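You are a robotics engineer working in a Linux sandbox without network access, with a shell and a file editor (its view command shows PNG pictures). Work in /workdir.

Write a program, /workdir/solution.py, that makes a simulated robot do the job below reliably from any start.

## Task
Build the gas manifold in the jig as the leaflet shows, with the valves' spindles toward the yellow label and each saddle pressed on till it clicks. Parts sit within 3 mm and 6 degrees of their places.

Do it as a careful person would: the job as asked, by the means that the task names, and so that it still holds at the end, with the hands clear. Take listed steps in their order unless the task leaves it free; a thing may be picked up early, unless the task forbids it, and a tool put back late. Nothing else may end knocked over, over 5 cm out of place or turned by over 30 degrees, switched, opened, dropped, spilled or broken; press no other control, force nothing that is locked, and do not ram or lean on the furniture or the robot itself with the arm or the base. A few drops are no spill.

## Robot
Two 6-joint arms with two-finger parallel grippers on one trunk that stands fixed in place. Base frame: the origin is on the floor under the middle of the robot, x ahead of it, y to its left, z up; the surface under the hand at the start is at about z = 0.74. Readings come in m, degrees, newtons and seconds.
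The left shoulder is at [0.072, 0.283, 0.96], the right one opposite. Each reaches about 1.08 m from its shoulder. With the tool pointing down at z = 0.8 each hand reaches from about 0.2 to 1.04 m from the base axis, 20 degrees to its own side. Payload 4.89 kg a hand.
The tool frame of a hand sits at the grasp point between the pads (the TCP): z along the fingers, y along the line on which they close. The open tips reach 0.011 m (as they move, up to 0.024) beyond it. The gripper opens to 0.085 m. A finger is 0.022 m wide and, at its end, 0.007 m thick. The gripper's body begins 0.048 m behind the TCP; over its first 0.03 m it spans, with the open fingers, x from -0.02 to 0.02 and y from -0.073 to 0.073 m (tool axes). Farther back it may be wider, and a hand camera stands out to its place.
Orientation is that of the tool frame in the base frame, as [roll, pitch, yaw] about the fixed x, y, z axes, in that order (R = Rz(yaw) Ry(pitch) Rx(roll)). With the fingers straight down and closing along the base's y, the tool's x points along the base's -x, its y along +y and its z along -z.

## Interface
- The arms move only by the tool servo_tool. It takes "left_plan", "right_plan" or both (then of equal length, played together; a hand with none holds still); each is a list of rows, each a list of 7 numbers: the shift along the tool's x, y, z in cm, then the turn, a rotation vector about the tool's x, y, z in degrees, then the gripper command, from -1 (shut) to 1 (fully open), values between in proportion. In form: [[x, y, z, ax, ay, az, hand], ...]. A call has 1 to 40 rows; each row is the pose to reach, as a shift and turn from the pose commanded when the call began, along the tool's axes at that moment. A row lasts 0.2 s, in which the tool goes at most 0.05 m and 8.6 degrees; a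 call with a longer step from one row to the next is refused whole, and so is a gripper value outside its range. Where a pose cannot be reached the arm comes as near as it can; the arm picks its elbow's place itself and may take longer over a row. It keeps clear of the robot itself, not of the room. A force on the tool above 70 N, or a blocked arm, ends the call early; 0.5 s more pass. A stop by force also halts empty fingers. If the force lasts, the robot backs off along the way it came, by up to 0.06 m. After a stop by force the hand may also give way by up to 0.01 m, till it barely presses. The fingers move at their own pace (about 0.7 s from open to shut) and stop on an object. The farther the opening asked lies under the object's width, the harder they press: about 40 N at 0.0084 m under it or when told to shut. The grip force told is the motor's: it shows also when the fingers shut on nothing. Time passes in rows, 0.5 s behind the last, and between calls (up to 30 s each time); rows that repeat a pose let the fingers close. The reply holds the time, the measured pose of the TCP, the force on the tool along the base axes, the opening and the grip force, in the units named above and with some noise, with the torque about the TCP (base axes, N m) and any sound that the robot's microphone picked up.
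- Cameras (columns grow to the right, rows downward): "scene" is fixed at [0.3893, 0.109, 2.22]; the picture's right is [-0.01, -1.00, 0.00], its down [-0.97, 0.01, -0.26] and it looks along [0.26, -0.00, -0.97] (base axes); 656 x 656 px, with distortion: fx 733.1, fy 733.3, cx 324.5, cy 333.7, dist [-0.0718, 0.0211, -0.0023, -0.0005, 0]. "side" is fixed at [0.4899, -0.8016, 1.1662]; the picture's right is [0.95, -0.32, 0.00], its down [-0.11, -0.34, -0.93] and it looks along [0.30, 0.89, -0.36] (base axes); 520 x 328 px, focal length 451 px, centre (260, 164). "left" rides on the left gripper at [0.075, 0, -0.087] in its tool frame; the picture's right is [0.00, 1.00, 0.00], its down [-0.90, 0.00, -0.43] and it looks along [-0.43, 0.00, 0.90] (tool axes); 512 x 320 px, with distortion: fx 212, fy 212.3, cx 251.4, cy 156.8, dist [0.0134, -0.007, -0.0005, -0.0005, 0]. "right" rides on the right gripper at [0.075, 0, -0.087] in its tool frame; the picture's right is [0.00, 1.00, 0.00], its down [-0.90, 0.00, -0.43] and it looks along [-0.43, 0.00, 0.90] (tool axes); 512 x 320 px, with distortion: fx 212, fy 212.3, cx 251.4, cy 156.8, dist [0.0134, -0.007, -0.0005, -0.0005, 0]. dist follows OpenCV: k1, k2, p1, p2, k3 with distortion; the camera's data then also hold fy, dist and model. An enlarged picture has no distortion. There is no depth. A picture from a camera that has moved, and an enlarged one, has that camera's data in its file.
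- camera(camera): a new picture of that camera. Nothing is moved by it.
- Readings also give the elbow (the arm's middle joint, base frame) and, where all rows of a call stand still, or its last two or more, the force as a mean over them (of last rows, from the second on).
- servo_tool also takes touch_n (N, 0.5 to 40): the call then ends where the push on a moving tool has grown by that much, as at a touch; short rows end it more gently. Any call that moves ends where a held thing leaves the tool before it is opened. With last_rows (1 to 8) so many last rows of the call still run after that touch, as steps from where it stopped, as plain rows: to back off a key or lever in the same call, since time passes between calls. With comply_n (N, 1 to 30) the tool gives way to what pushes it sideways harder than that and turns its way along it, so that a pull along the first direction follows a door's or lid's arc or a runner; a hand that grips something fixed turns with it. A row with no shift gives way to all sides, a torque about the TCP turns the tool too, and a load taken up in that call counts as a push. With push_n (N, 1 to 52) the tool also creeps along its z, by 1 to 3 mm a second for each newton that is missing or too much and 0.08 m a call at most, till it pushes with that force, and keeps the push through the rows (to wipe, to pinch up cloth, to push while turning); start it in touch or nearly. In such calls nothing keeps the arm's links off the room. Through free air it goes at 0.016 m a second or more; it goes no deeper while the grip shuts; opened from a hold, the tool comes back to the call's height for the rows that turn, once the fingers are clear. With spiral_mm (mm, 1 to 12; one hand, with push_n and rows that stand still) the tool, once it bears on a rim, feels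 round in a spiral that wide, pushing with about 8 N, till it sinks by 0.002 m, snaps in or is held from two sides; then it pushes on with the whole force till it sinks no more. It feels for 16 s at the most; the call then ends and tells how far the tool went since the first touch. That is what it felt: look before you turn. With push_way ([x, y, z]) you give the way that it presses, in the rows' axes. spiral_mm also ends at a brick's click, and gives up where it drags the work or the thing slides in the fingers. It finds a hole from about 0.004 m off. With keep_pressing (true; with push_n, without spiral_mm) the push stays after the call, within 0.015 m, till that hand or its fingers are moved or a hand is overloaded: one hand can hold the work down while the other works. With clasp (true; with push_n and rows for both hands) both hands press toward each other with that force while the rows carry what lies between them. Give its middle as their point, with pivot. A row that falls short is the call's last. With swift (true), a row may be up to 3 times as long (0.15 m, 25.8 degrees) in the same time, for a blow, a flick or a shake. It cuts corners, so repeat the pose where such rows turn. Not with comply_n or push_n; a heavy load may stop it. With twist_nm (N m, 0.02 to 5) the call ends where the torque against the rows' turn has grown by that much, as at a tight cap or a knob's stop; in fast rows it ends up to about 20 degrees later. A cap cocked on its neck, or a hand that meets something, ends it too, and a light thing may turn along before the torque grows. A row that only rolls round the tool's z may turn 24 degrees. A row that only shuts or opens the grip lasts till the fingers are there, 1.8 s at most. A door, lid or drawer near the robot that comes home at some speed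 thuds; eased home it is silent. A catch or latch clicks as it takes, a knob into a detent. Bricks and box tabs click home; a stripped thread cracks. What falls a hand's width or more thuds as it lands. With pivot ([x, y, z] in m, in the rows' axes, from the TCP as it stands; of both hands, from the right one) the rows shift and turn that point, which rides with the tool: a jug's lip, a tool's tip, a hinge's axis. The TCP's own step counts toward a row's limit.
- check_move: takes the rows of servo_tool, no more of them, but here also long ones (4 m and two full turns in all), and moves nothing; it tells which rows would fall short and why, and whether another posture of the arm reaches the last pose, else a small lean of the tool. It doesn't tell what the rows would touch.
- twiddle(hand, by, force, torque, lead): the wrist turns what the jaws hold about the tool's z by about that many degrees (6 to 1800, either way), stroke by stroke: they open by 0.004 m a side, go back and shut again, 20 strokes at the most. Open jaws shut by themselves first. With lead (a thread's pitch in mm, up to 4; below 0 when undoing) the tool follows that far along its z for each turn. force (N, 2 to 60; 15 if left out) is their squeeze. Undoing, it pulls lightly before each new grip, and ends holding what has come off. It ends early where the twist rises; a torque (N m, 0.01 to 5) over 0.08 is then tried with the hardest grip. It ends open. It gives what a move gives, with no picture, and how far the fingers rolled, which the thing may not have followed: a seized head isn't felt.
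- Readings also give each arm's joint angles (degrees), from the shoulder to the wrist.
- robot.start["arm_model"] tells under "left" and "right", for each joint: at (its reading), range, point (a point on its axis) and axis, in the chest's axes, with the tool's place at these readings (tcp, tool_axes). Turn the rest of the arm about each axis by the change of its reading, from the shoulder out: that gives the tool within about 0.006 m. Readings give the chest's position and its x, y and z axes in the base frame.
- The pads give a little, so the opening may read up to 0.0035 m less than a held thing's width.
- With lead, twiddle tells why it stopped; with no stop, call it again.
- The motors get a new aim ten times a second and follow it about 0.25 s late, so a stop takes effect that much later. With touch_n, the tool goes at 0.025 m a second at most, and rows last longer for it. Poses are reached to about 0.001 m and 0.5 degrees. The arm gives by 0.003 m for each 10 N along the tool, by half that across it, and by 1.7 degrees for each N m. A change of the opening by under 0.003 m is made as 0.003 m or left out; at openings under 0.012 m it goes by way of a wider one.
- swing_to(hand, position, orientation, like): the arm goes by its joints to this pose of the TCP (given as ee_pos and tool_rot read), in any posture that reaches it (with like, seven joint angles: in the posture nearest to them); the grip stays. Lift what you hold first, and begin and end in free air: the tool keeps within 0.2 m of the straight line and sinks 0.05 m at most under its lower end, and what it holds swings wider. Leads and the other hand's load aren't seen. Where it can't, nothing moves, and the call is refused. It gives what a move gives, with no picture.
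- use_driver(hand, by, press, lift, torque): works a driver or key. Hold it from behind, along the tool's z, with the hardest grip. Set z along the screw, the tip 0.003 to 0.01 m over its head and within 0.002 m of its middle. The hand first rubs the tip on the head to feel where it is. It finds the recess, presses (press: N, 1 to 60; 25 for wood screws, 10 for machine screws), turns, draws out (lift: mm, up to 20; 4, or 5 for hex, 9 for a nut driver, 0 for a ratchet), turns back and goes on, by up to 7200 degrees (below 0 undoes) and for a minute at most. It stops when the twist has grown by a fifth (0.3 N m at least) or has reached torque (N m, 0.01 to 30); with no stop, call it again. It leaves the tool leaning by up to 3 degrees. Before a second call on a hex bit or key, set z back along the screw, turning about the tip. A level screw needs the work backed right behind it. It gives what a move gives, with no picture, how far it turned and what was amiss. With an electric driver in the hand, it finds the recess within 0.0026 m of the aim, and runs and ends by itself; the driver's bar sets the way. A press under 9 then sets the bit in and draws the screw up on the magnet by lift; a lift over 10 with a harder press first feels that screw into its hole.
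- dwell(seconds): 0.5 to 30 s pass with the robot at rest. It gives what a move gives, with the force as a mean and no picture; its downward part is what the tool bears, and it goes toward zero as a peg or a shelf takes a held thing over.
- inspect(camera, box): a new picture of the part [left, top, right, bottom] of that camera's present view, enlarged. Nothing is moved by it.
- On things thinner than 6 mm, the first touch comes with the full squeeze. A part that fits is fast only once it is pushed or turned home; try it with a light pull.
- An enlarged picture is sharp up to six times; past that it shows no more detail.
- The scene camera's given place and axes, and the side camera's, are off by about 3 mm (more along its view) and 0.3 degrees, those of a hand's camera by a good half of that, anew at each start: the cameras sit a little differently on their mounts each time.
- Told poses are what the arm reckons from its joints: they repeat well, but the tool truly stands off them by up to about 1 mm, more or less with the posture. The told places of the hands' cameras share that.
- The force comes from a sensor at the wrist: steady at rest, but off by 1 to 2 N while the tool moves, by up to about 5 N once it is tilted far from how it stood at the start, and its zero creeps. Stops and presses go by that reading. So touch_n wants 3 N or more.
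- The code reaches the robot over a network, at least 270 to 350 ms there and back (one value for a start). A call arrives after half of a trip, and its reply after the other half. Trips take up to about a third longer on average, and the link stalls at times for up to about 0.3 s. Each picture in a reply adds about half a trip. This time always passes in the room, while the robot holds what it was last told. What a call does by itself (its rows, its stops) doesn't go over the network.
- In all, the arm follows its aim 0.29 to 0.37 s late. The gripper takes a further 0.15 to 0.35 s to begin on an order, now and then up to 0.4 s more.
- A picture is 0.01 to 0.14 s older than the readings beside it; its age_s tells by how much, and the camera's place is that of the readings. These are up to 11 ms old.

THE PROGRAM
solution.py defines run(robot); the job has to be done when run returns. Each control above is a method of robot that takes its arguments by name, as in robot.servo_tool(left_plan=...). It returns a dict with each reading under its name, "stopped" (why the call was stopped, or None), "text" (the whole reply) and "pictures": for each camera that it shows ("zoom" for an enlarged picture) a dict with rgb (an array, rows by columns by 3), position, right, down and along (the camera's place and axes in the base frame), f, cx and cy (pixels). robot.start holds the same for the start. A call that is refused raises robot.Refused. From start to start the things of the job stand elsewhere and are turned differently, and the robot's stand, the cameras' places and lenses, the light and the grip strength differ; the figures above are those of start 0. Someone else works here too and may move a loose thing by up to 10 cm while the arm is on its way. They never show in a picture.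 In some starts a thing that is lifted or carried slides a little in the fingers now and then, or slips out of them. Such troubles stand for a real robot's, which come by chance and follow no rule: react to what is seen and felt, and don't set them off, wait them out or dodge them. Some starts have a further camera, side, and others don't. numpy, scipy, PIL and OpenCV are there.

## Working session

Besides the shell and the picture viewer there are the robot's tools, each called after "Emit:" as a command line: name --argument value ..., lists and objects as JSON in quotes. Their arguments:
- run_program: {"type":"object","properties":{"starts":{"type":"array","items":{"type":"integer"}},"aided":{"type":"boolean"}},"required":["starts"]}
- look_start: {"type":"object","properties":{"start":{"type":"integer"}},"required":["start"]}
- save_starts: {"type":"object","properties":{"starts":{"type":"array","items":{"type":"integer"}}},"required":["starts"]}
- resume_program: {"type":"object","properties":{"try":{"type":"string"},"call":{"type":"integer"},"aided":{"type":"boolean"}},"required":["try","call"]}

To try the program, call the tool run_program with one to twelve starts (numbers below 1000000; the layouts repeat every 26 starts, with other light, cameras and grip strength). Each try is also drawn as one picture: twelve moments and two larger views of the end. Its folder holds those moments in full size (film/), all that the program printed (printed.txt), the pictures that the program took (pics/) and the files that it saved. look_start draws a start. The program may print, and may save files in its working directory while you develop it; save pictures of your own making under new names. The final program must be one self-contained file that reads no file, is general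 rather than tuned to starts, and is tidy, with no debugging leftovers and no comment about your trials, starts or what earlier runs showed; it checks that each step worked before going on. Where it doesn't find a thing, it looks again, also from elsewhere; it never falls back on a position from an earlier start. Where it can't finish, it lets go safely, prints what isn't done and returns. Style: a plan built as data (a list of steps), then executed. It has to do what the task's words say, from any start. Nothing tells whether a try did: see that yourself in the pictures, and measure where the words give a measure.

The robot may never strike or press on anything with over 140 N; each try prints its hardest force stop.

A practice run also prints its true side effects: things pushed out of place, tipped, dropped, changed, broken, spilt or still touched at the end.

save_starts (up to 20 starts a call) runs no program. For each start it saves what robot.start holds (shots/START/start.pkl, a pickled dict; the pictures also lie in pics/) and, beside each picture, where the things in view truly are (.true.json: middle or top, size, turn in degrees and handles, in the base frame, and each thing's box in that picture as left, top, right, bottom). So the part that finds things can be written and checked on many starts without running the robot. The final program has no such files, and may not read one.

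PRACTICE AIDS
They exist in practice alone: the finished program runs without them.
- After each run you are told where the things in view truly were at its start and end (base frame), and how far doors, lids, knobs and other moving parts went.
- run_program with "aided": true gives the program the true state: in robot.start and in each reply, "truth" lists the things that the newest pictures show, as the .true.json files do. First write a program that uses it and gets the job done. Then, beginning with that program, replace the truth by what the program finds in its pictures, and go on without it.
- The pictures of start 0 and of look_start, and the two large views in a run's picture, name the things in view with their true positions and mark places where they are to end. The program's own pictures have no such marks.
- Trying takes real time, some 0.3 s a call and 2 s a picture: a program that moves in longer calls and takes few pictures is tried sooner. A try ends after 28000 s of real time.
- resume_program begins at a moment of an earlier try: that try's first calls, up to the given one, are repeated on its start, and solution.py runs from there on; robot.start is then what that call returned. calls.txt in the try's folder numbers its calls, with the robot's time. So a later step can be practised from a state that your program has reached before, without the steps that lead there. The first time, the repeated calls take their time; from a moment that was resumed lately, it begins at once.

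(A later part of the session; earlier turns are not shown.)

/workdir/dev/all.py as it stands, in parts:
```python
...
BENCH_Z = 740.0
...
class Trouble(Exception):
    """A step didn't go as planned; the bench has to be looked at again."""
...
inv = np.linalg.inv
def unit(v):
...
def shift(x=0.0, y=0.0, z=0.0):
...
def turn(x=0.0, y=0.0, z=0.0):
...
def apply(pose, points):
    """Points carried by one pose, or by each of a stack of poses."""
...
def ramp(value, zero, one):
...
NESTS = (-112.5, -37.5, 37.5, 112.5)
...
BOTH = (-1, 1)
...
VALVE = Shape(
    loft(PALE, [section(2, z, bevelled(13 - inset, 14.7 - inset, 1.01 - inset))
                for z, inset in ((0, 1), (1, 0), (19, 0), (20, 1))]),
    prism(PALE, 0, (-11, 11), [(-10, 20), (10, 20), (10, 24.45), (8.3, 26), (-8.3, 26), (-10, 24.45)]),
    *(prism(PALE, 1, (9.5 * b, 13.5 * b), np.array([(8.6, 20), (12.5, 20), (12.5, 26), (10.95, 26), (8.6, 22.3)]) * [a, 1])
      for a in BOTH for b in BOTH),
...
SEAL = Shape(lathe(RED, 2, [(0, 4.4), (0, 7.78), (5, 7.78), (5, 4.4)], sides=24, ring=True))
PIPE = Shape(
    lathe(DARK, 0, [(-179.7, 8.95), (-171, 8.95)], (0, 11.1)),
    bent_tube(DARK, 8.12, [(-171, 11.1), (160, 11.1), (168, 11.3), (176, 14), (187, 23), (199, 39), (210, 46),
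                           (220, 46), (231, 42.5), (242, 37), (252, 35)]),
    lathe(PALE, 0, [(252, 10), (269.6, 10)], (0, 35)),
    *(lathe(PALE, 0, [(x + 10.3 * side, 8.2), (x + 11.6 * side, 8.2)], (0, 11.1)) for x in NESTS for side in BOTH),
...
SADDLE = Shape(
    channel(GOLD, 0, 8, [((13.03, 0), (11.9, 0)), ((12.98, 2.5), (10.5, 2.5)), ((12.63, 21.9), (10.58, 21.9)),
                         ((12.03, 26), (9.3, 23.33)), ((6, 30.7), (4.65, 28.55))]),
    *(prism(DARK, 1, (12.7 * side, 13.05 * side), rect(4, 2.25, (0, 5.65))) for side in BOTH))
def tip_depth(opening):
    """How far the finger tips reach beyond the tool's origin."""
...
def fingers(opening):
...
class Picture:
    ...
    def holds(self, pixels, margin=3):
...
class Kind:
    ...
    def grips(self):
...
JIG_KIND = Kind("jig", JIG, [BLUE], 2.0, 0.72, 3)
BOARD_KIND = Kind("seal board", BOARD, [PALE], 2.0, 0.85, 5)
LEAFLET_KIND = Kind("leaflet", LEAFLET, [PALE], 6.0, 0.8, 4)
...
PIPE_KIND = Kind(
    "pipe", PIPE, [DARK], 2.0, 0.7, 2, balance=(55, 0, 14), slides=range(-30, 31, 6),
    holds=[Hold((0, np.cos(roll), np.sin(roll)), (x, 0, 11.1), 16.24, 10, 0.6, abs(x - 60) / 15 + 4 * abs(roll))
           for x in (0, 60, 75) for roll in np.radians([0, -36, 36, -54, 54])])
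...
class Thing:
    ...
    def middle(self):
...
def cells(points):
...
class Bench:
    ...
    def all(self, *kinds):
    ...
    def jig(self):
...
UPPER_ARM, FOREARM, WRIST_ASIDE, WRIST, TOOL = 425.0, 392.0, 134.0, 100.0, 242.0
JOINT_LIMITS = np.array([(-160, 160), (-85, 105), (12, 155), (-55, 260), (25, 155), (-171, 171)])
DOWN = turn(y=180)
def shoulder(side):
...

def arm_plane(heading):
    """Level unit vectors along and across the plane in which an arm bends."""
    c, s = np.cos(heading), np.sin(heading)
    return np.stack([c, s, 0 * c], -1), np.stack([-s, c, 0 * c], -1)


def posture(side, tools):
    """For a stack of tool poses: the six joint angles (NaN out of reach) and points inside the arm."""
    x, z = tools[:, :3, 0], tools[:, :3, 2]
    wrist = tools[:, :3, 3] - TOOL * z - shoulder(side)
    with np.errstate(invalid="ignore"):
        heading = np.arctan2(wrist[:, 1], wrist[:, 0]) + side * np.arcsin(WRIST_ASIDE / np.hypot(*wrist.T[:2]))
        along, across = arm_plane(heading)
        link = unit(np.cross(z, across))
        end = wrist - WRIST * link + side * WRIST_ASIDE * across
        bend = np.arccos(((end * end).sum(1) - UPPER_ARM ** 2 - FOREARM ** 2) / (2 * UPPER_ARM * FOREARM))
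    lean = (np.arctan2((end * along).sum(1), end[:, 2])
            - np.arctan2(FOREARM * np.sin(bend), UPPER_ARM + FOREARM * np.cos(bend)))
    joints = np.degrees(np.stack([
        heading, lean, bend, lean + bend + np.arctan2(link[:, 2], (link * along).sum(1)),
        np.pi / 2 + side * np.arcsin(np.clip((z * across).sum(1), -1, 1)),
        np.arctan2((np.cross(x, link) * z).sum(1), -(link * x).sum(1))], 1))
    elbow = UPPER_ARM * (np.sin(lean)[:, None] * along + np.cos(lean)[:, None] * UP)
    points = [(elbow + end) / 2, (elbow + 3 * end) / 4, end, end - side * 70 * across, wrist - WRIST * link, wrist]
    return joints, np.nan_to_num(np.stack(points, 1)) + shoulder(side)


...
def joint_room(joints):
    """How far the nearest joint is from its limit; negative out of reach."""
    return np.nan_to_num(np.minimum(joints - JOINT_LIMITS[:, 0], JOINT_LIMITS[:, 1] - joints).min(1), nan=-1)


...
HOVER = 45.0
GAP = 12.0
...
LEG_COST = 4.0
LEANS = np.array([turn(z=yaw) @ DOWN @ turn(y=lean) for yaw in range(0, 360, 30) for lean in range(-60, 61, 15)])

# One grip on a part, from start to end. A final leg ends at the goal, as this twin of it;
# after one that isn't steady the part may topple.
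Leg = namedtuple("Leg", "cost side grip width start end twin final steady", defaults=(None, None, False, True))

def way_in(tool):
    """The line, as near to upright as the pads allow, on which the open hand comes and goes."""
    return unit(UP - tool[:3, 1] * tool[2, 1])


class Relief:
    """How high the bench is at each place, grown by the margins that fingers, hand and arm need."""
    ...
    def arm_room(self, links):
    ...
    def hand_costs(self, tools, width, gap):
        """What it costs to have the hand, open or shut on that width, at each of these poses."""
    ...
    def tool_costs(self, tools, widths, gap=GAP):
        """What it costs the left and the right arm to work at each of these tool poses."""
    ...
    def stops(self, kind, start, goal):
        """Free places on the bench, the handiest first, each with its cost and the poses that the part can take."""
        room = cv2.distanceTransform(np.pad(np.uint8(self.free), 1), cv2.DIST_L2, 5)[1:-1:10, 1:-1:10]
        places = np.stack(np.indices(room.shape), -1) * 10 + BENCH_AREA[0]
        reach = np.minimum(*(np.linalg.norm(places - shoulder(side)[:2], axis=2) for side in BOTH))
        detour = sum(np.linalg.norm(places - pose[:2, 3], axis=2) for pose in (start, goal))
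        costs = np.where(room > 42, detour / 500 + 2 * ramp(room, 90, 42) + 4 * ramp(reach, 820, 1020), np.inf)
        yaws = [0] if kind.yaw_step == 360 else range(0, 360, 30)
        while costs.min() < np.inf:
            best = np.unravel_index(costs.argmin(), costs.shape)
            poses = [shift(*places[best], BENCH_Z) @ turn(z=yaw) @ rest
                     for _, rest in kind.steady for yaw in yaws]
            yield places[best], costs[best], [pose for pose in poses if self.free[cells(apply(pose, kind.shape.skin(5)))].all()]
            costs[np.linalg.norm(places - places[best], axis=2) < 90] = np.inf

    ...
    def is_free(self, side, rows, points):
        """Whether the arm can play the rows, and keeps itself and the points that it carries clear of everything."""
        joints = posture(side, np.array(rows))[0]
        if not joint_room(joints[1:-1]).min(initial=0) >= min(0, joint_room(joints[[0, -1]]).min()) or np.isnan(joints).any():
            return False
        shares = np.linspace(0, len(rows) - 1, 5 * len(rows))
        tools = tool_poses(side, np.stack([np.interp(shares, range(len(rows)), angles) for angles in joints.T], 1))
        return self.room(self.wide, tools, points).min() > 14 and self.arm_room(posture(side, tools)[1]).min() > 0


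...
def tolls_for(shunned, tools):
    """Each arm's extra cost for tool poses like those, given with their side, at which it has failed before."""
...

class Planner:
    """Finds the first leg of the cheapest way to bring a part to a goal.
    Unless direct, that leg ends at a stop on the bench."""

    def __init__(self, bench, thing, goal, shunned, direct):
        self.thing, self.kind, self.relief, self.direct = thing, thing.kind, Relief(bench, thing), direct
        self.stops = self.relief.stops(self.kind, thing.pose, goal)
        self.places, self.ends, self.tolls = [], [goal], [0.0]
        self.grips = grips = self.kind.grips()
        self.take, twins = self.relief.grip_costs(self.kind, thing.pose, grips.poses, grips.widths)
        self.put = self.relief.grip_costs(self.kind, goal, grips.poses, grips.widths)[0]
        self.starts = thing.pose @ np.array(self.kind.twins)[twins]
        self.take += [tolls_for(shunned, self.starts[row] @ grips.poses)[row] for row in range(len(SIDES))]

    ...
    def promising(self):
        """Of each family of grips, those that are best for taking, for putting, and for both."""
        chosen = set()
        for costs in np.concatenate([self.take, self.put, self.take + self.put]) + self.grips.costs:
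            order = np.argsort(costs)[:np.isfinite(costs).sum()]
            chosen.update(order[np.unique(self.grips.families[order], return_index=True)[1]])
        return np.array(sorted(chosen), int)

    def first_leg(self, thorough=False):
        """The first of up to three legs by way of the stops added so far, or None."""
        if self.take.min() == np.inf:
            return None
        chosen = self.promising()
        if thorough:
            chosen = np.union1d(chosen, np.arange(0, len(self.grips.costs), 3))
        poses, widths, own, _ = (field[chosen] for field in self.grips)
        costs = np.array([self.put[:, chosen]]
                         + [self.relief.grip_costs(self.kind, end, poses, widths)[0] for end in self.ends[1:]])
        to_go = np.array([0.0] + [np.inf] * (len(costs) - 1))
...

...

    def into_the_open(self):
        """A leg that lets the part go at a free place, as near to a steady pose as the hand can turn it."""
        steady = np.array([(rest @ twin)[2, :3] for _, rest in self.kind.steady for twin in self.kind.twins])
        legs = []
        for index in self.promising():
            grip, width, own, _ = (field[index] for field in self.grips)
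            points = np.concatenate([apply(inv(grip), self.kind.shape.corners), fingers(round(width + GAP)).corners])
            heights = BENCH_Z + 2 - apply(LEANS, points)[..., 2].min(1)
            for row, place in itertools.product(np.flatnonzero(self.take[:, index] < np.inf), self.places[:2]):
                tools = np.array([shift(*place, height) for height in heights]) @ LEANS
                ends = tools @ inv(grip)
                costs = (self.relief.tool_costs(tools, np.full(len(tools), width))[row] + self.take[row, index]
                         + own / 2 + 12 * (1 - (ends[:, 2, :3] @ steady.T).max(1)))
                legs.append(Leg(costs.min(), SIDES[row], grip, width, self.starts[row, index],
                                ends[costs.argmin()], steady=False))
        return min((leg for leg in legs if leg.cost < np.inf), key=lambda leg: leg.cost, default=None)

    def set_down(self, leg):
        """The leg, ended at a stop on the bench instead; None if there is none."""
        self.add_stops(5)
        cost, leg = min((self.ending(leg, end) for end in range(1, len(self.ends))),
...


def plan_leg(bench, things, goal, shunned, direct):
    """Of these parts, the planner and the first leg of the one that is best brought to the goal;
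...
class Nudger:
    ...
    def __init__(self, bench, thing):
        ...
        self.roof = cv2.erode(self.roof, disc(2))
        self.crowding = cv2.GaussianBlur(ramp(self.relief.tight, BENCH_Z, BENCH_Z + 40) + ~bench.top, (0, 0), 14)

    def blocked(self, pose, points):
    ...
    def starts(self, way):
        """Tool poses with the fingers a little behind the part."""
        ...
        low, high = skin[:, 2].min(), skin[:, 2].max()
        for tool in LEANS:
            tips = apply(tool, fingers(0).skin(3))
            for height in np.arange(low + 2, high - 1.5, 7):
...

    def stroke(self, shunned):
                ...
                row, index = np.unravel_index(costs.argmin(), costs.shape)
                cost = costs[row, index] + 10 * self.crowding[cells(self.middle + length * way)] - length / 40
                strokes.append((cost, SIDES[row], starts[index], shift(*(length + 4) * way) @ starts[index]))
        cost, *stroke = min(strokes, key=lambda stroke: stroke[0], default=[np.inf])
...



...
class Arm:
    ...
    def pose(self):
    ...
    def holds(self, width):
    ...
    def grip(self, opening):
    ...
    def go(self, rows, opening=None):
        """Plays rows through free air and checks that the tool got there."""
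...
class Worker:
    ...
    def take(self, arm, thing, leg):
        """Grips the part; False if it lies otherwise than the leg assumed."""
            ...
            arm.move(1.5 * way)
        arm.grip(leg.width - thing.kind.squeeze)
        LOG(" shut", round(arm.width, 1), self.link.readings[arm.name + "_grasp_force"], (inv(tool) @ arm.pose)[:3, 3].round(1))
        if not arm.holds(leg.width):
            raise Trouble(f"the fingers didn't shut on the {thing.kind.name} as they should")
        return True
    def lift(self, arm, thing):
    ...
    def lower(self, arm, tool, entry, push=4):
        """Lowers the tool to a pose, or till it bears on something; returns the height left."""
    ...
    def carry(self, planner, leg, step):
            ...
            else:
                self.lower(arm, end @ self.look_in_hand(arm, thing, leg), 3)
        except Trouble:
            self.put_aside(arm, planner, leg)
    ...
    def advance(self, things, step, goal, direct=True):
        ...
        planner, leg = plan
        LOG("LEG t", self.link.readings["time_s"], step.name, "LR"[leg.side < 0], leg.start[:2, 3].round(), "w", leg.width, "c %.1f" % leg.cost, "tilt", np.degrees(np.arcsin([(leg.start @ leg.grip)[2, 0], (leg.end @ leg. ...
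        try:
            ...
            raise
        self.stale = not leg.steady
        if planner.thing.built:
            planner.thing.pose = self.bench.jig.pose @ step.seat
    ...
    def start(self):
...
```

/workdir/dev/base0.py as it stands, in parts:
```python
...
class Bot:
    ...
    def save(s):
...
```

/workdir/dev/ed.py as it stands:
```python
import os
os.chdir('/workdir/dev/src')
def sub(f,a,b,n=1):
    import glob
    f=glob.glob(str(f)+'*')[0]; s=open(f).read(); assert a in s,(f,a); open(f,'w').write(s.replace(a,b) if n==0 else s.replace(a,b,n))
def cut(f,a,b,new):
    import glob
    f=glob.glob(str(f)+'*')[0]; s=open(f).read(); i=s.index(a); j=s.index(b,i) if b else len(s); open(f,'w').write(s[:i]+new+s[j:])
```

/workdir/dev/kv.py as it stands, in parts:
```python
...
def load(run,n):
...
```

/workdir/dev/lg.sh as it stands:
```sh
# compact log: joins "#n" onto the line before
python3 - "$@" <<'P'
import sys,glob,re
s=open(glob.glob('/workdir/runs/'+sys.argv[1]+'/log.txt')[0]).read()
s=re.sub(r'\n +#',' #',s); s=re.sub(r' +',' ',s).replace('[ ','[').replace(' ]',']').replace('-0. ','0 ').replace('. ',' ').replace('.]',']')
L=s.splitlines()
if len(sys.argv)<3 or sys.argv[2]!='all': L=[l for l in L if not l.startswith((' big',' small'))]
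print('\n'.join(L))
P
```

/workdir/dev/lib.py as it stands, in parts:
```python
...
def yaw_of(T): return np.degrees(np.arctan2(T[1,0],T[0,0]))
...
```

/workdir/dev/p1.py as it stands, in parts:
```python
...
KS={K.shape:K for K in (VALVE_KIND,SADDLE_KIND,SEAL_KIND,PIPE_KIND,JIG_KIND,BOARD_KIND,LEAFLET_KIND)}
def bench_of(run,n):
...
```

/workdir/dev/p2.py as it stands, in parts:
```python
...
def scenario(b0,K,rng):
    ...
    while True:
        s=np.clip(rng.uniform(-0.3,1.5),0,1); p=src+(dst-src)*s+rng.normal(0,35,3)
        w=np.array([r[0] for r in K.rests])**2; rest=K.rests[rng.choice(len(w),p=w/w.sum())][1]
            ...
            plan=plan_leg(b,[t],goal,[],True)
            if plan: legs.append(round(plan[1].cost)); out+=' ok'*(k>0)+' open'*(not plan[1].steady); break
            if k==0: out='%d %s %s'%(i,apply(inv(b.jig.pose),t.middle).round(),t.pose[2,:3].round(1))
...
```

```bash
cd /workdir && cat > /tmp/e1.py <<'E'
exec(open('/workdir/dev/ed.py').read())
cut(60,'def posture(side, tools):','    lean = (np.arctan2','''def posture(side, tools):
    """For a stack of tool poses: the six joint angles (with a straight elbow out of reach) and points in the arm."""
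    x, z = tools[:, :3, 0], tools[:, :3, 2]
    wrist = tools[:, :3, 3] - TOOL * z - shoulder(side)
    distance = np.maximum(np.hypot(*wrist.T[:2]), WRIST_ASIDE)
    heading = np.arctan2(wrist[:, 1], wrist[:, 0]) + side * np.arcsin(WRIST_ASIDE / distance)
    along, across = arm_plane(heading)
    link = unit(np.cross(z, across))
    end = wrist - WRIST * link + side * WRIST_ASIDE * across
    stretch = ((end * end).sum(1) - UPPER_ARM ** 2 - FOREARM ** 2) / (2 * UPPER_ARM * FOREARM)
    bend = np.arccos(np.clip(stretch, -1, 1))
''')
sub(60,'np.nan_to_num(np.stack(points, 1))','np.stack(points, 1)')
sub(60,'np.nan_to_num(np.minimum(joints - JOINT_LIMITS[:, 0], JOINT_LIMITS[:, 1] - joints).min(1), nan=-1)','np.minimum(joints - JOINT_LIMITS[:, 0], JOINT_LIMITS[:, 1] - joints).min(1)')
sub(70,'''        if not joint_room(joints[1:-1]).min(initial=0) >= min(0, joint_room(joints[[0, -1]]).min()) or np.isnan(joints).any():
''','''        if (joints[1:-1, 2] < 8).any():
''')
sub(70,'''LEANS = np.array([turn(z=yaw) @ DOWN @ turn(y=lean) for yaw in range(0, 360, 30) for lean in range(-60, 61, 15)])''',
'''LEANS = np.array([turn(z=yaw) @ DOWN @ turn(y=lean) for yaw in range(0, 360, 15) for lean in range(-60, 61, 15)])''')
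cut(70,'    def into_the_open(self):','    def set_down(self, leg):','''    def into_the_open(self):
        """A leg, by any grip at all, that lets the part go at a free place, as near to a steady pose as may be."""
        legs = [Leg(self.take[row, index] + self.grips.costs[index] / 2, side, self.grips.poses[index],
                    self.grips.widths[index], self.starts[row, index])
                for index in self.promising() for row, side in enumerate(SIDES) if self.take[row, index] < np.inf]
        legs += rough_legs(self.bench, self.thing, self.shunned)
        steady = np.array([(rest @ twin)[2, :3] for _, rest in self.kind.steady for twin in self.kind.twins])
        options = []
        for leg, place in itertools.product(sorted(legs, key=cost_of)[:20], self.places[:2]):
            points = np.concatenate([apply(inv(leg.grip), self.kind.shape.corners),
                                     fingers(round(leg.width + GAP)).corners])
            heights = BENCH_Z + 2 - apply(LEANS, points)[..., 2].min(1)
            tools = np.array([shift(*place, height) for height in heights]) @ LEANS
            ends = tools @ inv(leg.grip)
            costs = (leg.cost + 6 * (1 - (ends[:, 2, :3] @ steady.T).max(1))
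                     + self.relief.tool_costs(tools, np.full(len(tools), leg.width))[SIDES.index(leg.side)])
            options.append(leg._replace(cost=costs.min(), end=ends[costs.argmin()], steady=False))
        return min((leg for leg in options if leg.cost < np.inf), key=cost_of, default=None)

''')
sub(70,'''        self.thing, self.kind, self.relief, self.direct = thing, thing.kind, Relief(bench, thing), direct
''','''        self.bench, self.thing, self.shunned, self.direct = bench, thing, shunned, direct
        self.kind, self.relief = thing.kind, Relief(bench, thing)
''')
sub(70,'''class Planner:
''','''def cost_of(leg):
    return leg.cost


def rough_legs(bench, thing, shunned):
    """The beginnings of legs on which the fingers shut on the part wherever they meet it, and may turn it."""
    skin = apply(thing.pose, thing.shape.skin(1.5)) - thing.middle
    found = []
    for family, lean in enumerate(LEANS):
        points = skin @ lean[:3, :3]
        for aside, depth in itertools.product(range(-15, 16, 5), range(-15, 13, 3)):
            caught = points[(abs(points[:, 0] - aside) < 10) & (points[:, 2] < depth - 1)]
            if len(caught) > 0.1 * len(points) and 12 < np.ptp(caught[:, 1]) < 66:
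                low, high = caught[:, 1].min(), caught[:, 1].max()
                width = 3 * np.ceil((high - low) / 3)
                skew = caught[caught[:, 1] > high - 1].mean(0) - caught[caught[:, 1] < low + 1].mean(0)
                tool = shift(*thing.middle) @ lean @ shift(aside, (low + high) / 2, depth - tip_depth(width))
                found.append((tool, width, 6 - 4 * len(caught) / len(points) + 4 * np.hypot(*skew[::2]) / width, family))
    if not found:
        return []
    tools, widths, own, families = (np.array(field) for field in zip(*found))
    costs = np.maximum(Relief(bench, thing).tool_costs(tools, widths), Relief(bench).tool_costs(tools, widths + GAP, 0))
    costs += own + tolls_for(shunned, tools)
    return [Leg(costs[row, index], side, inv(thing.pose) @ tools[index], widths[index], thing.pose)
            for row, side in enumerate(SIDES) for index in best_of_each(families, costs[row])]


def best_of_each(families, costs):
    """The index of the lowest cost in each family that has a finite one."""
    order = np.argsort(costs)[:np.isfinite(costs).sum()]
    return order[np.unique(families[order], return_index=True)[1]]


class Planner:
''')
cut(70,'        chosen = set()\n','    def first_leg','''        rankings = np.concatenate([self.take, self.put, self.take + self.put]) + self.grips.costs
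        return np.unique(np.concatenate([best_of_each(self.grips.families, costs) for costs in rankings]))

''')
sub(70,'for tool in LEANS:\n            tips','for tool in LEANS[::2]:\n            tips')
E
python3 /tmp/e1.py; cat > dev/p4.py <<'E'
import sys
A=sys.argv[1:]; sys.argv=['x']
exec(open('/workdir/dev/p1.py').read())
for s in A:
    r,n=s.split(':'); run=r[:3]+'_start'+r[3:]; d=load('/workdir/runs/'+run,n)
    b=bench_of(run,1); b.bare|=b.top&~b.clutter
    if d['thing']:
        far=[t for t in b.things if t.kind in (LEAFLET_KIND,BOARD_KIND)]+[t for t in b.all(PIPE_KIND) if not any(o.shape is PIPE for o in d['O'])]
        b.things=far+[Thing(KS[o.shape],o.pose) for o in d['O'] if KS[o.shape] not in (LEAFLET_KIND,BOARD_KIND)]
        b.things.append(Thing(KS[d['T'].shape],d['T'].pose))
    else: b.things=[Thing(KS[o.shape],o.pose) for o in d['O']]
    t=b.things[-1]; t0=time.time()
    goal=b.jig.pose@shift(NESTS[3],0,{VALVE:16,SEAL:46,SADDLE:37.5}[t.shape])
    for o in b.things: o.built=o is not t and o.middle[2]>770 and o.kind not in (JIG_KIND,LEAFLET_KIND)
    pl=plan_leg(b,[t],goal,[],True)
    print(s,t.kind.name,t.middle.round(),end=' ')
    if pl:
        p,leg=pl; print('%.1f'%leg.cost,leg.side,leg.width,leg.steady,leg.end[:3,3].round(),t.pose[2,:3].round(1),leg.end[2,:3].round(1),(leg.start@leg.grip)[:3,2].round(1),(leg.end@leg.grip)[:3,2].round(1),'closing',leg.grip[:3,1].round(2),'%.0fs'%(time.time()-t0))
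    else: print('none','%.0fs'%(time.time()-t0))
E
python3 dev/p4.py 02354:55 02354:56 0201:42; for r in runs/020_*; do echo $r; sh dev/lg.sh $(basename $r) | grep -B3 -i "no grip\|get at\|no way" | tail -4; done
```

```text
02354:55 saddle [1053.   -2.  748.] 8.4 1 27.0 False [ 680. -153.  752.] [-1.  0.  0.] [-1.  -0.1  0.2] [ 0.6 -0.4 -0.7] [-0.4 -0.2 -0.9] closing [0.   0.85 0.53] 2s
02354:56 saddle [1053.  -33.  748.] none 1s
0201:42 valve [ 899. -105.  761.] 5.8 -1 26.0 False [ 758. -354.  758.] [-0.1 -0.6 -0.8] [ 0.  -0.9  0.5] [ 0.3 -0.2 -0.9] [-0.2  0.8 -0.5] closing [1. 0. 0.] 11s
runs/020_start0
runs/020_start1
 stray 1.96 [907 -109 764]
 examine valve [908 -109 762] 3 0.81 1310 ([898.7, -105.2, 760.7], [-0.08, -0.63, -0.77]) #42
 truth [900 -106 763] 74.0 141
TROUBLE valve 4 in its nest: no grip can take the part there
runs/020_start10
runs/020_start11
 examine seal [873 116 755] 3 0.88 335 ([873.1, 115.8, 754.6], [-0.88, -0.48, -0.04]) #58
 truth [873 116 755] 155.0 90
 truth [880 163 784] 22.0 0
TROUBLE seal 2 on its spigot: no grip can take the part there
runs/020_start2
 stray 0.51 [854 241 780]
 examine saddle [852 240 781] 3 0.8 554 ([844.6, 242.3, 763.3], [-0.0, -0.0, -1.0]) #79
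 truth [845 242 763] -91.0 180
TROUBLE saddle 1 over its valve: no grip can take the part there
runs/020_start5
```

```bash
cd /workdir && cat >> dev/p4.py <<'E'
if 'dbg' in sys.argv or len(A)==1:
    thing=t; skin = apply(thing.pose, thing.shape.skin(1.5)) - thing.middle
    print(yaw_of(t.pose),t.pose[:3,2].round(2))
    found=[]
    for family, lean in enumerate(LEANS):
        points = skin @ lean[:3, :3]
        for aside, depth in itertools.product(range(-15, 16, 5), range(-15, 13, 3)):
            caught = points[(abs(points[:, 0] - aside) < 10) & (points[:, 2] < depth - 1)]
            if len(caught) > 0.1 * len(points) and 12 < np.ptp(caught[:, 1]) < 66:
                low, high = caught[:, 1].min(), caught[:, 1].max()
                width = 3 * np.ceil((high - low) / 3)
                found.append((shift(*thing.middle) @ lean @ shift(aside, (low + high) / 2, depth - tip_depth(width)),width))
    tools,W=map(np.array,zip(*found)); R=Relief(b,t); R2=Relief(b)
    h1=np.full(len(W),np.inf);h2=h1.copy()
    for w in np.unique(W): i=W==w; h1[i]=R.hand_costs(tools[i],w,GAP); h2[i]=R2.hand_costs(tools[i],w+GAP,0)
    for side in SIDES:
        j,l=posture(side,tools); r=joint_room(j); r2=joint_room(posture(side,shift(z=HOVER)@tools)[0]); c=R.arm_room(l)
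        f=np.isfinite
        print(side,len(W),f(h1).sum(),(f(h1)&f(h2)).sum(),'reach',(r>0).sum(),((r>0)&(r2>0)).sum(),((r>0)&(r2>0)&(c>0)).sum(),((r>0)&f(h1)).sum(),((r>0)&f(h1)&f(h2)).sum(),((r>0)&(r2>0)&f(h1)&f(h2)).sum(),((r>0)&(r2>0)&(c>0)&f(h1)&f(h2)).sum())
    print(len(rough_legs(b,t,[])))
E
python3 dev/p4.py 02354:56
```

```text
02354:56 saddle [1053.  -33.  748.] none 2s
150.57265315244138 [-1.   -0.03  0.  ]
1 9278 619 611 reach 15 15 0 0 0 0 0
-1 9278 619 611 reach 438 438 0 72 72 72 0
0
```

```bash
cd /workdir && cat > /tmp/e1.py <<'E'
exec(open('/workdir/dev/ed.py').read())
cut(70,'# One grip on a part','\n\ndef way_in','''# One grip on a part, from start to end. A final leg ends at the goal, as this twin of it. A rough
# one only gets the part into the open: it may turn in the fingers, and topple when it is let go.
Leg = namedtuple("Leg", "cost side grip width start end twin final rough", defaults=(None, None, False, False))
''')
sub(70,'steady=False))','rough=True))')
sub(90,'''        arm.grip(leg.width - thing.kind.squeeze)
''','''        arm.grip(leg.width - thing.kind.squeeze * (2 if leg.rough else 1))
''')
sub(90,'''        if not arm.holds(leg.width):
            raise Trouble(f"the fingers didn't''','''        if not (leg.rough or arm.holds(leg.width)):
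            raise Trouble(f"the fingers didn't''')
sub(90,'''            return False
        self.lift(arm, thing)
''','''            return False
        if leg.rough:
            leg = leg._replace(width=arm.width)
        self.lift(arm, thing)
''')
sub(90,'''            else:
                self.lower(arm, end @ self.look_in_hand''','''            elif leg.rough:
                self.lower(arm, end @ leg.grip, 20)
            else:
                self.lower(arm, end @ self.look_in_hand''')
sub(90,'''        self.stale = not leg.steady
''','''        if leg.rough:
            self.shunned.append((leg.side, leg.start @ leg.grip))
            self.stale = True
''')
sub(90,'''"" if leg.final else leg.end[:2, 3].round())''','''"" if leg.final else leg.end[:2, 3].round(), "ROUGH" * leg.rough)''')
sub(70,'''        self.crowding = cv2.GaussianBlur(ramp(self.relief.tight, BENCH_Z, BENCH_Z + 40) + ~bench.top, (0, 0), 14)
''','''        self.crowding = cv2.GaussianBlur(ramp(self.relief.tight, BENCH_Z, BENCH_Z + 40) + ~bench.top, (0, 0), 14)
''')
sub(70,'''                cost = costs[row, index] + 10 * self.crowding[cells(self.middle + length * way)] - length / 40
''','''                place = self.middle + length * way
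                cost = (costs[row, index] + 10 * self.crowding[cells(place)] + 8 * ramp(reach_to(place[:2]), 900, 1100)
                        + 3 * ramp(length, 16, 4) - length / 40)
''')
sub(70,'''        reach = np.minimum(*(np.linalg.norm(places - shoulder(side)[:2], axis=2) for side in BOTH))
''','')
sub(70,'4 * ramp(reach, 820, 1020)','4 * ramp(reach_to(places), 820, 1020)')
sub(60,'''def arm_plane(heading):''','''def reach_to(places):
    """How far places on the bench are from the nearer shoulder."""
    return np.minimum(*(np.linalg.norm(places - shoulder(side)[:2], axis=-1) for side in SIDES))


def arm_plane(heading):''')
E
python3 /tmp/e1.py; sed -i 's/not plan\[1\].steady/plan[1].rough/; s/rng.normal(0,35,3)/rng.normal(0,40,3)/' dev/p2.py; sed -i 's/leg.steady/leg.rough/' dev/p4.py
python3 - <<'E'
s=open('/workdir/dev/p2.py').read()
s=s.replace("out+=' ok'*(k>0)+' open'*(plan[1].rough); break","out+=' ok'*(k>0)+(' %d open %s %s w%.1f'%(i,apply(inv(b.jig.pose),t.middle).round(),t.pose[2,:3].round(1),plan[1].width))*(plan[1].rough); break")
open('/workdir/dev/p2.py','w').write(s)
E
(timeout 560 python3 dev/p2.py mc s 60 1 > /tmp/mc_s.txt 2>&1 &); timeout 560 python3 dev/p2.py mc v 60 1 > /tmp/mc_v.txt 2>&1; sleep 5; cat /tmp/mc_s.txt /tmp/mc_v.txt
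```

```text
bad 0 of 60 tmax 8 costs [ 2.  6. 15. 24.]
```

```bash
cd /workdir; sleep 120; head -50 /tmp/mc_s.txt; echo --; cat /tmp/mc_v.txt; ps aux | grep p2.py | head -3
```

```text
 16 open [123.  39.  16.] [1. 0. 0.] w33.0 1s
 25 open [136.  73.  13.] [ 0.  1. -0.] w30.0 2s
 32 open [257. -14.  16.] [ 0.   0.6 -0.8] w18.0 1s
--
bad 0 of 60 tmax 8 costs [ 2.  6. 15. 24.]
agent     6074  0.0  0.0   7696  3232 ?        S    19:38   0:00 timeout 560 python3 dev/p2.py mc s 60 1
agent     6104  0.0  0.0   4320  2624 ?        S    19:44   0:00 grep p2.py
```

```bash
cd /workdir; sleep 45; cat /tmp/mc_s.txt; for s in 11 10 52 53 57; do echo == $s; sh dev/lg.sh 023_start$s | grep -E "^ (hand|look) " | awk '{s=($1=="hand")?$2:$3; if (s<0.74) print}' ; sh dev/lg.sh 023_start$s | grep -E "press [0-9]|TROUBLE|check|examine|NUDGE|aside" | cut -c1-150; done; sh dev/lg.sh 023_start10 | sed -n '/seal 3 on/,/pipe on/p' | cut -c1-150
```

```text
 16 open [123.  39.  16.] [1. 0. 0.] w33.0 1s
 25 open [136.  73.  13.] [ 0.  1. -0.] w30.0 2s
 32 open [257. -14.  16.] [ 0.   0.6 -0.8] w18.0 1s
== 11
 look valve 0.19 [-16.2 7.3 0.1] [0 -0.2 -6.5] #2
 look valve 0.28 [3.4 16.2 -0] [0 -0.1 2] #3
 hand 0.69 [-0.4 0.5 -0.1] [-0.2 -1.1 -0.2] 12.9 #26
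 hand 0.66 [0.5 0.7 0.1] [0.1 -2.7 -0.1] 12.9 #30
TROUBLE valve 1 in its nest: the valve isn't where it was
 aside False 16.1 [875 342 798]
TROUBLE valve 4 in its nest: stopped in row 1 (left hand): the held thing left the tool; the commanded pose is now the measured one
 press 22 0.40000000000000036 0.0
 press 22 0.2999999999999998 -0.0
 aside False 15.2 [812 -302 863]
TROUBLE saddle 3 over its valve: stopped in row 4 (right hand): the held thing left the tool; the commanded pose is now the measured one
 press 22 1.5999999999999996 15.0
 press 22 1.0999999999999996 -0.0
== 10
 look seal 0.35 [-2.5 4.1 0.1] [0 0 3] #32
 look seal 0.44 [-1.9 4 1.9] [0 0 -1] #33
 hand 0.63 [-0.8 -0.9 -0] [-0.3 -0.6 -0.2] 12.9 #38
 aside True 12.9 [892 -304 831]
TROUBLE seal 3 on its spigot: stopped in row 2 (right hand): the held thing left the tool; the commanded pose is now the measured one
TROUBLE seal 4 on its spigot: the seal isn't where it was
 examine seal [880 -360 757] 3 0.82 324 ([879.8, -359.6, 757.4], [-0.63, -0.46, 0.62]) #36
 press 22 -0.2999999999999998 -0.0
 press 22 0.09999999999999964 -0.0
 press 22 0.20000000000000018 -0.0
 press 22 1.2000000000000002 -0.0
== 52
 hand 0.52 [0.2 0.2 0.9] [0.2 -3.3 0.1] 12.4 #27
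 press 22 0.5999999999999996 0.0
 press 22 0.5 0.0
 press 22 0.5999999999999996 -0.0
 press 22 0.7999999999999998 -0.0
== 53
 hand 0.64 [0.2 0.5 0.2] [0.2 -4.3 0.1] 13.3 #21
 aside False 15.6 [813 -330 812]
TROUBLE saddles out of the pipe's way: stopped in row 3 (right hand): the held thing left the tool; the commanded pose is now the measured one
 press 22 -0.09999999999999964 0.0
 press 22 0.40000000000000036 -0.0
 press 22 1.0999999999999996 -0.0
 press 22 0.7000000000000002 0.0
== 57
 press 22 0.2999999999999998 0.0
 press 22 0.09999999999999964 -0.0
 press 22 1.2000000000000002 0.0
 press 22 0.5 0.0
LEG t 249.0 seal 3 on its spigot R [891 -313] w 15.6 c 2.2 tilt [30 30] 
 look seal 0.9 [0.5 0 -0] [0.1 0 -0.3] #26
 shut 12.3 4.6 [0.6 -0.2 -0.6]
 !! [] stopped in row 2 (right hand): the held thing left the tool; the commanded pose is now the measured one
 aside True 12.9 [892 -304 831]
 lowered False [-0.5 0.3 -0.8] [-1.0, 2.1, -0.3]
TROUBLE seal 3 on its spigot: stopped in row 2 (right hand): the held thing left the tool; the commanded pose is now the measured one
LEG t 289.1 seal 3 on its spigot R [885 -328] w 15.6 c 2.6 tilt [15 15] 
 look seal 0.83 [2.8 0.9 0] [0.2 0 -0.1] #28
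 shut 15.1 6.6 [0.6 0.2 -1]
 hand 0.8 [0.2 0 0.3] [-0.4 -3.6 -0.1] 15.1 #29
 look valve 0.89 [-0.4 -0.6 0.2] [0.1 -0.1 0.2] #30
 lowered False [-0.2 0.3 -1.8] [0.4, -0.3, 0.5]
 look seal 0.82 [-0.6 0.9 0.1] [-1.3 0.7 -0.1] #31
LEG t 335.1 seal 4 on its spigot R [882 -363] w 15.6 c 4.9 tilt [30 30] 
 look seal 0.35 [-2.5 4.1 0.1] [0 0 3] #32
 look seal 0.44 [-1.9 4 1.9] [0 0 -1] #33
TROUBLE seal 4 on its spigot: the seal isn't where it was
 stray 0.0 [830 48 795] #35
 stray 0.97 [882 -361 756]
 examine seal [880 -360 757] 3 0.82 324 ([879.8, -359.6, 757.4], [-0.63, -0.46, 0.62]) #36
LEG t 400.3 seal 4 on its spigot R [879 -361] w 15.6 c 4.5 tilt [-21 30] 
 look seal 0.75 [-0.3 0.3 -0] [0 0 -0.7] #37
 shut 12.9 0.8 [0.3 -0.2 0]
 hand 0.63 [-0.8 -0.9 -0] [-0.3 -0.6 -0.2] 12.9 #38
 look valve 0.88 [-0.2 -0.1 0.3] [0.1 -0.1 -0.3] #39
 lowered False [0 -0.1 -1.2] [-1.0, 1.3, 0.0]
 look seal 0.97 [-0.2 -0.2 0] [-0.1 0.6 -0.3] #40
LEG t 444.3 saddles out of the pipe's way R [818 -174] w 25.6 c 11.2 tilt [0 0] [708 167]
 look saddle 0.9 [1 -1 0.1] [0.1 0 -0.3] #42
 shut 26.0 23.7 [-0.1 0.4 0.1]
 hand 0.88 [0.3 -0.2 0.1] [-0.2 0.2 -0] 26.0 #43
 lowered True [0.7 -0.3 0.1] [0.0, 0.2, 0.0]
LEG t 495.2 pipe on the valves L [670 -179] w 16.24 c 0.1 tilt [0 0] 
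```

```bash
cd /workdir; python3 dev/kv.py 023_start52 a 2 640 27 23 && python3 dev/kv.py 023_start11 b 2 640 26 30 && python3 -c "
from PIL import Image
a=Image.open('v/a.png');b=Image.open('v/b.png');c=Image.new('RGB',(a.width,a.height+b.height));c.paste(a,(0,0));c.paste(b,(0,a.height));c.save('v/a.png')"; sed -n '/^def search/,$p' dev/src/30_vision.py
```

```text
def search(picture, shape, poses, radius, grain, others=(), normal=UP):
    """Slides the shape, from each of the poses, over a plane to where it shows best.
    Returns the matches, the best first."""
    middle = apply(poses[0], shape.middle)
    view = picture.reduced(middle, grain)
    reach = int(np.ceil(radius / view.grain(middle)))
    width, height = view.size
    matches = []
    for pose in poses:
        scores = np.zeros((2 * reach + 1,) * 2, np.float32)
        for layer, (u, v), weight in view.template(Placed(shape, pose), others):
            left, top = max(u - reach, 0), max(v - reach, 0)
            right, bottom = min(u + reach + 1, width), min(v + reach + 1, height)
            scores[top - v + reach:bottom - v + reach, left - u + reach:right - u + reach] += (
                weight * view.layers[layer, top:bottom, left:right])
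        row, column = np.unravel_index(scores.argmax(), scores.shape)
        middle = apply(pose, shape.middle)
        found = view.on_plane(view.project(middle) + [column - reach, row - reach], middle, normal)
        matches.append(Match(float(scores[row, column]), shift(*found - middle) @ pose))
    return sorted(matches, key=score_of, reverse=True)


def edges_near(rgb, pixels, normals, reach):
    """Offsets along the normals, and strengths, of the edges near the pixels."""
    steps = np.arange(-reach - 3, reach + 4)
    line = pixels[:, None] + normals[:, None] * steps[:, None]
    beside = normals[:, None, ::-1] * [1.5, -1.5]
    profile = sum(cv2.remap(rgb, (line + k * beside).astype(np.float32), None, cv2.INTER_LINEAR,
                            borderMode=cv2.BORDER_REPLICATE) for k in (-1, 0, 1)) / 3
    slope = np.linalg.norm(gaussian_filter1d(profile, 1.0, axis=1, order=1), axis=2)[:, 2:-2]
    before, here, after = slope[:, :-2], slope[:, 1:-1], slope[:, 2:]
    peak = (here > before) & (here >= after) & (here > 2.5)
    fraction = 0.5 * (before - after) / np.where(peak, before - 2 * here + after, 1)
    return steps[3:-3] + fraction * peak, peak * here / (here + 10)


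def refine(pictures, shape, pose, slack, grain, others=(), axes=np.eye(3), about=None, swell=0.35):
    """Fits the shape's edges to those of the pictures. The slack tells how far the pose may
    be off: three shifts and three turns, along the axes, about a point of the shape.
    A seventh unknown lets the thing look a little larger or smaller than it is."""
    about = shape.middle if about is None else about
    stiffness = np.diag(10 / np.array([*slack, swell]) ** 2)
    moved = np.zeros(7)
    for blur in (1.5, 1.0, 0.6, 0.3, 0.2):
        pivot, middle = apply(pose, about), apply(pose, shape.middle)
        jacobians, observations = [], []
        for picture in pictures:
            points, pixels, normals = picture.trace(Placed(shape, pose), [*others, *picture.hand], 3)
            if len(points) < 12:
                continue
            motions = [*axes.T, *(np.cross(np.radians(axis), points - pivot) for axis in axes.T),
                       (points - middle) / shape.radius]
            jacobians.append(np.stack([((picture.project(points + 0.01 * motion) - pixels) * normals).sum(1) * 100
                                       for motion in motions], 1))
            spread = max(0.9, blur * grain / picture.grain(pivot))
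            observations.append((*edges_near(picture.rgb, pixels, normals, int(3 * spread) + 2), spread))
        step = np.zeros(7)
        for _ in range(10):
            hessian, gradient = stiffness.copy(), -stiffness @ moved
            for jacobian, (offsets, strengths, spread) in zip(jacobians, observations):
                votes = strengths * np.exp(-0.5 * ((offsets - (jacobian @ step)[:, None]) / spread) ** 2)
                support = votes.sum(1) + 0.15
                hessian += jacobian.T @ (jacobian * (1 - 0.15 / support)[:, None])
                gradient += jacobian.T @ ((votes * offsets).sum(1) / support)
            step = np.linalg.solve(hessian, gradient)
        moved[:6] += step[:6]
        pose = shift(*axes @ step[:3]) @ turned_about(pose, pivot, axes @ step[3:6])
    return pose


def judge(pictures, shape, pose, others=()):
    """How far the pictures bear out a pose. The share is that of its outline which has an edge
    within about a pixel; the evidence weighs the length that has against the length that hasn't."""
    evidence, votes = 0, [np.zeros(6)]
    for picture in pictures:
        points, pixels, normals = picture.trace(Placed(shape, pose), [*others, *picture.hand], 3)
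        if len(points):
            offsets, strengths = edges_near(picture.rgb, pixels, normals, 4)
            votes.append((strengths * np.exp(-0.5 * (offsets / 0.9) ** 2)).max(1))
            evidence += np.log((votes[-1] + 0.05) / 0.15).sum() * 3 * picture.grain(points[0])
    return Fit(evidence, (np.concatenate(votes) > 0.1).mean(), pose)


def score_of(match):
    return match.score


def best(fits):
    return max(fits, key=lambda fit: fit.evidence)


def locate(picture, kind, poses, radius, slack, others=(), axes=np.eye(3), normal=UP, about=None, tries=2):
    """Searches from the poses, fits the best finds and returns the best fit."""
    shape, grain, hiding = kind.shape, kind.grain, [*others, *picture.hand]
    fitted = []
    for _, pose in search(picture, shape, poses, radius, grain, hiding, normal)[:tries]:
        pose = search(picture, shape, [pose], min(radius, 4 * grain), grain, hiding, normal)[0].pose
        fitted += [refine([picture], shape, pose, slack, blur, others, axes, about) for blur in (grain, grain / 2)]
    return best(judge([picture], shape, pose, others) for pose in fitted)


def stray_point(pictures, kind, point, others):
    """The place near a point where pictures from several sides show a kind's colours,
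    though the known things don't have them there; None if there is none."""
    grid = point + np.stack(np.meshgrid(*[np.arange(-60, 61, 4)] * 2, np.arange(-40, 50, 4)), -1).reshape(-1, 3)
    grid = grid[grid[:, 2] > BENCH_Z]
    alike = [RED] if RED in kind.colours else [GOLD, PALE]
    densities = []
    for picture in pictures:
        view = picture.reduced(point, 1.2)
        rays = view.rays(np.indices(view.size).reshape(2, -1).T)
        known = np.isin(view.cast([*others, *picture.hand], rays)[1], alike).reshape(view.size).T
        odd = view.layers[kind.colours].max(0) * (cv2.dilate(np.uint8(known), disc(1)) == 0)
        density = cv2.GaussianBlur(odd, (0, 0), 5 / view.grain(point), borderType=cv2.BORDER_CONSTANT)
        densities.append(map_coordinates(density, view.project(grid).T[::-1], order=1))
    agreed = np.sum(densities, 0) - np.max(densities, 0)
    LOG(" stray", agreed.max().round(2), grid[agreed.argmax()].round())
    return np.average(grid, 0, ramp(agreed / agreed.max(), 0.8, 1) * (
        np.linalg.norm(grid - grid[agreed.argmax()], axis=1) < 20)) if agreed.max() > 0.15 else None


def recognise(pictures, kind, point, others):
    """Finds a thing that may lie in any way at a point, from pictures from several sides."""
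    shape, grain, fits = kind.shape, kind.grain, [Fit(0, 0, None)]
    poses = [shift(*point) @ turn(z=yaw) @ tumble
             for tumble in kind.tumbles() for yaw in np.arange(0, 360, kind.yaw_step)]
    taken = [apply(other.pose, shape.middle) for other in others if other.shape is shape]
    for picture in pictures:
        if best(fits).share > 0.75:
            break
        for _, pose in search(picture, shape, poses, 0.4 * shape.radius + 6, grain, normal=picture.pose[:3, 2])[:20]:
            ray = unit(apply(pose, shape.middle) - picture.eye)
            pose = max((shift(*depth * ray) @ pose for depth in range(-24, 25, 3)), key=lambda pose: sum(
                search(other, shape, [pose], 2, 1.5 * grain)[0].score for other in pictures if other is not picture))
            for blur in (2 * grain, grain):
                pose = refine(pictures, shape, pose, (5, 5, 5, 15, 15, 15), blur, others, swell=0.05)
            middle = apply(pose, shape.middle)
            if (all(np.linalg.norm(middle - other) > 4 for other in taken)
                    and np.linalg.norm(middle - point) < 0.5 * shape.radius + 12
                    and apply(pose, shape.corners)[:, 2].min() > BENCH_Z - 3):
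                fits.append(judge(pictures, shape, pose, others))
    return best(fits)
```

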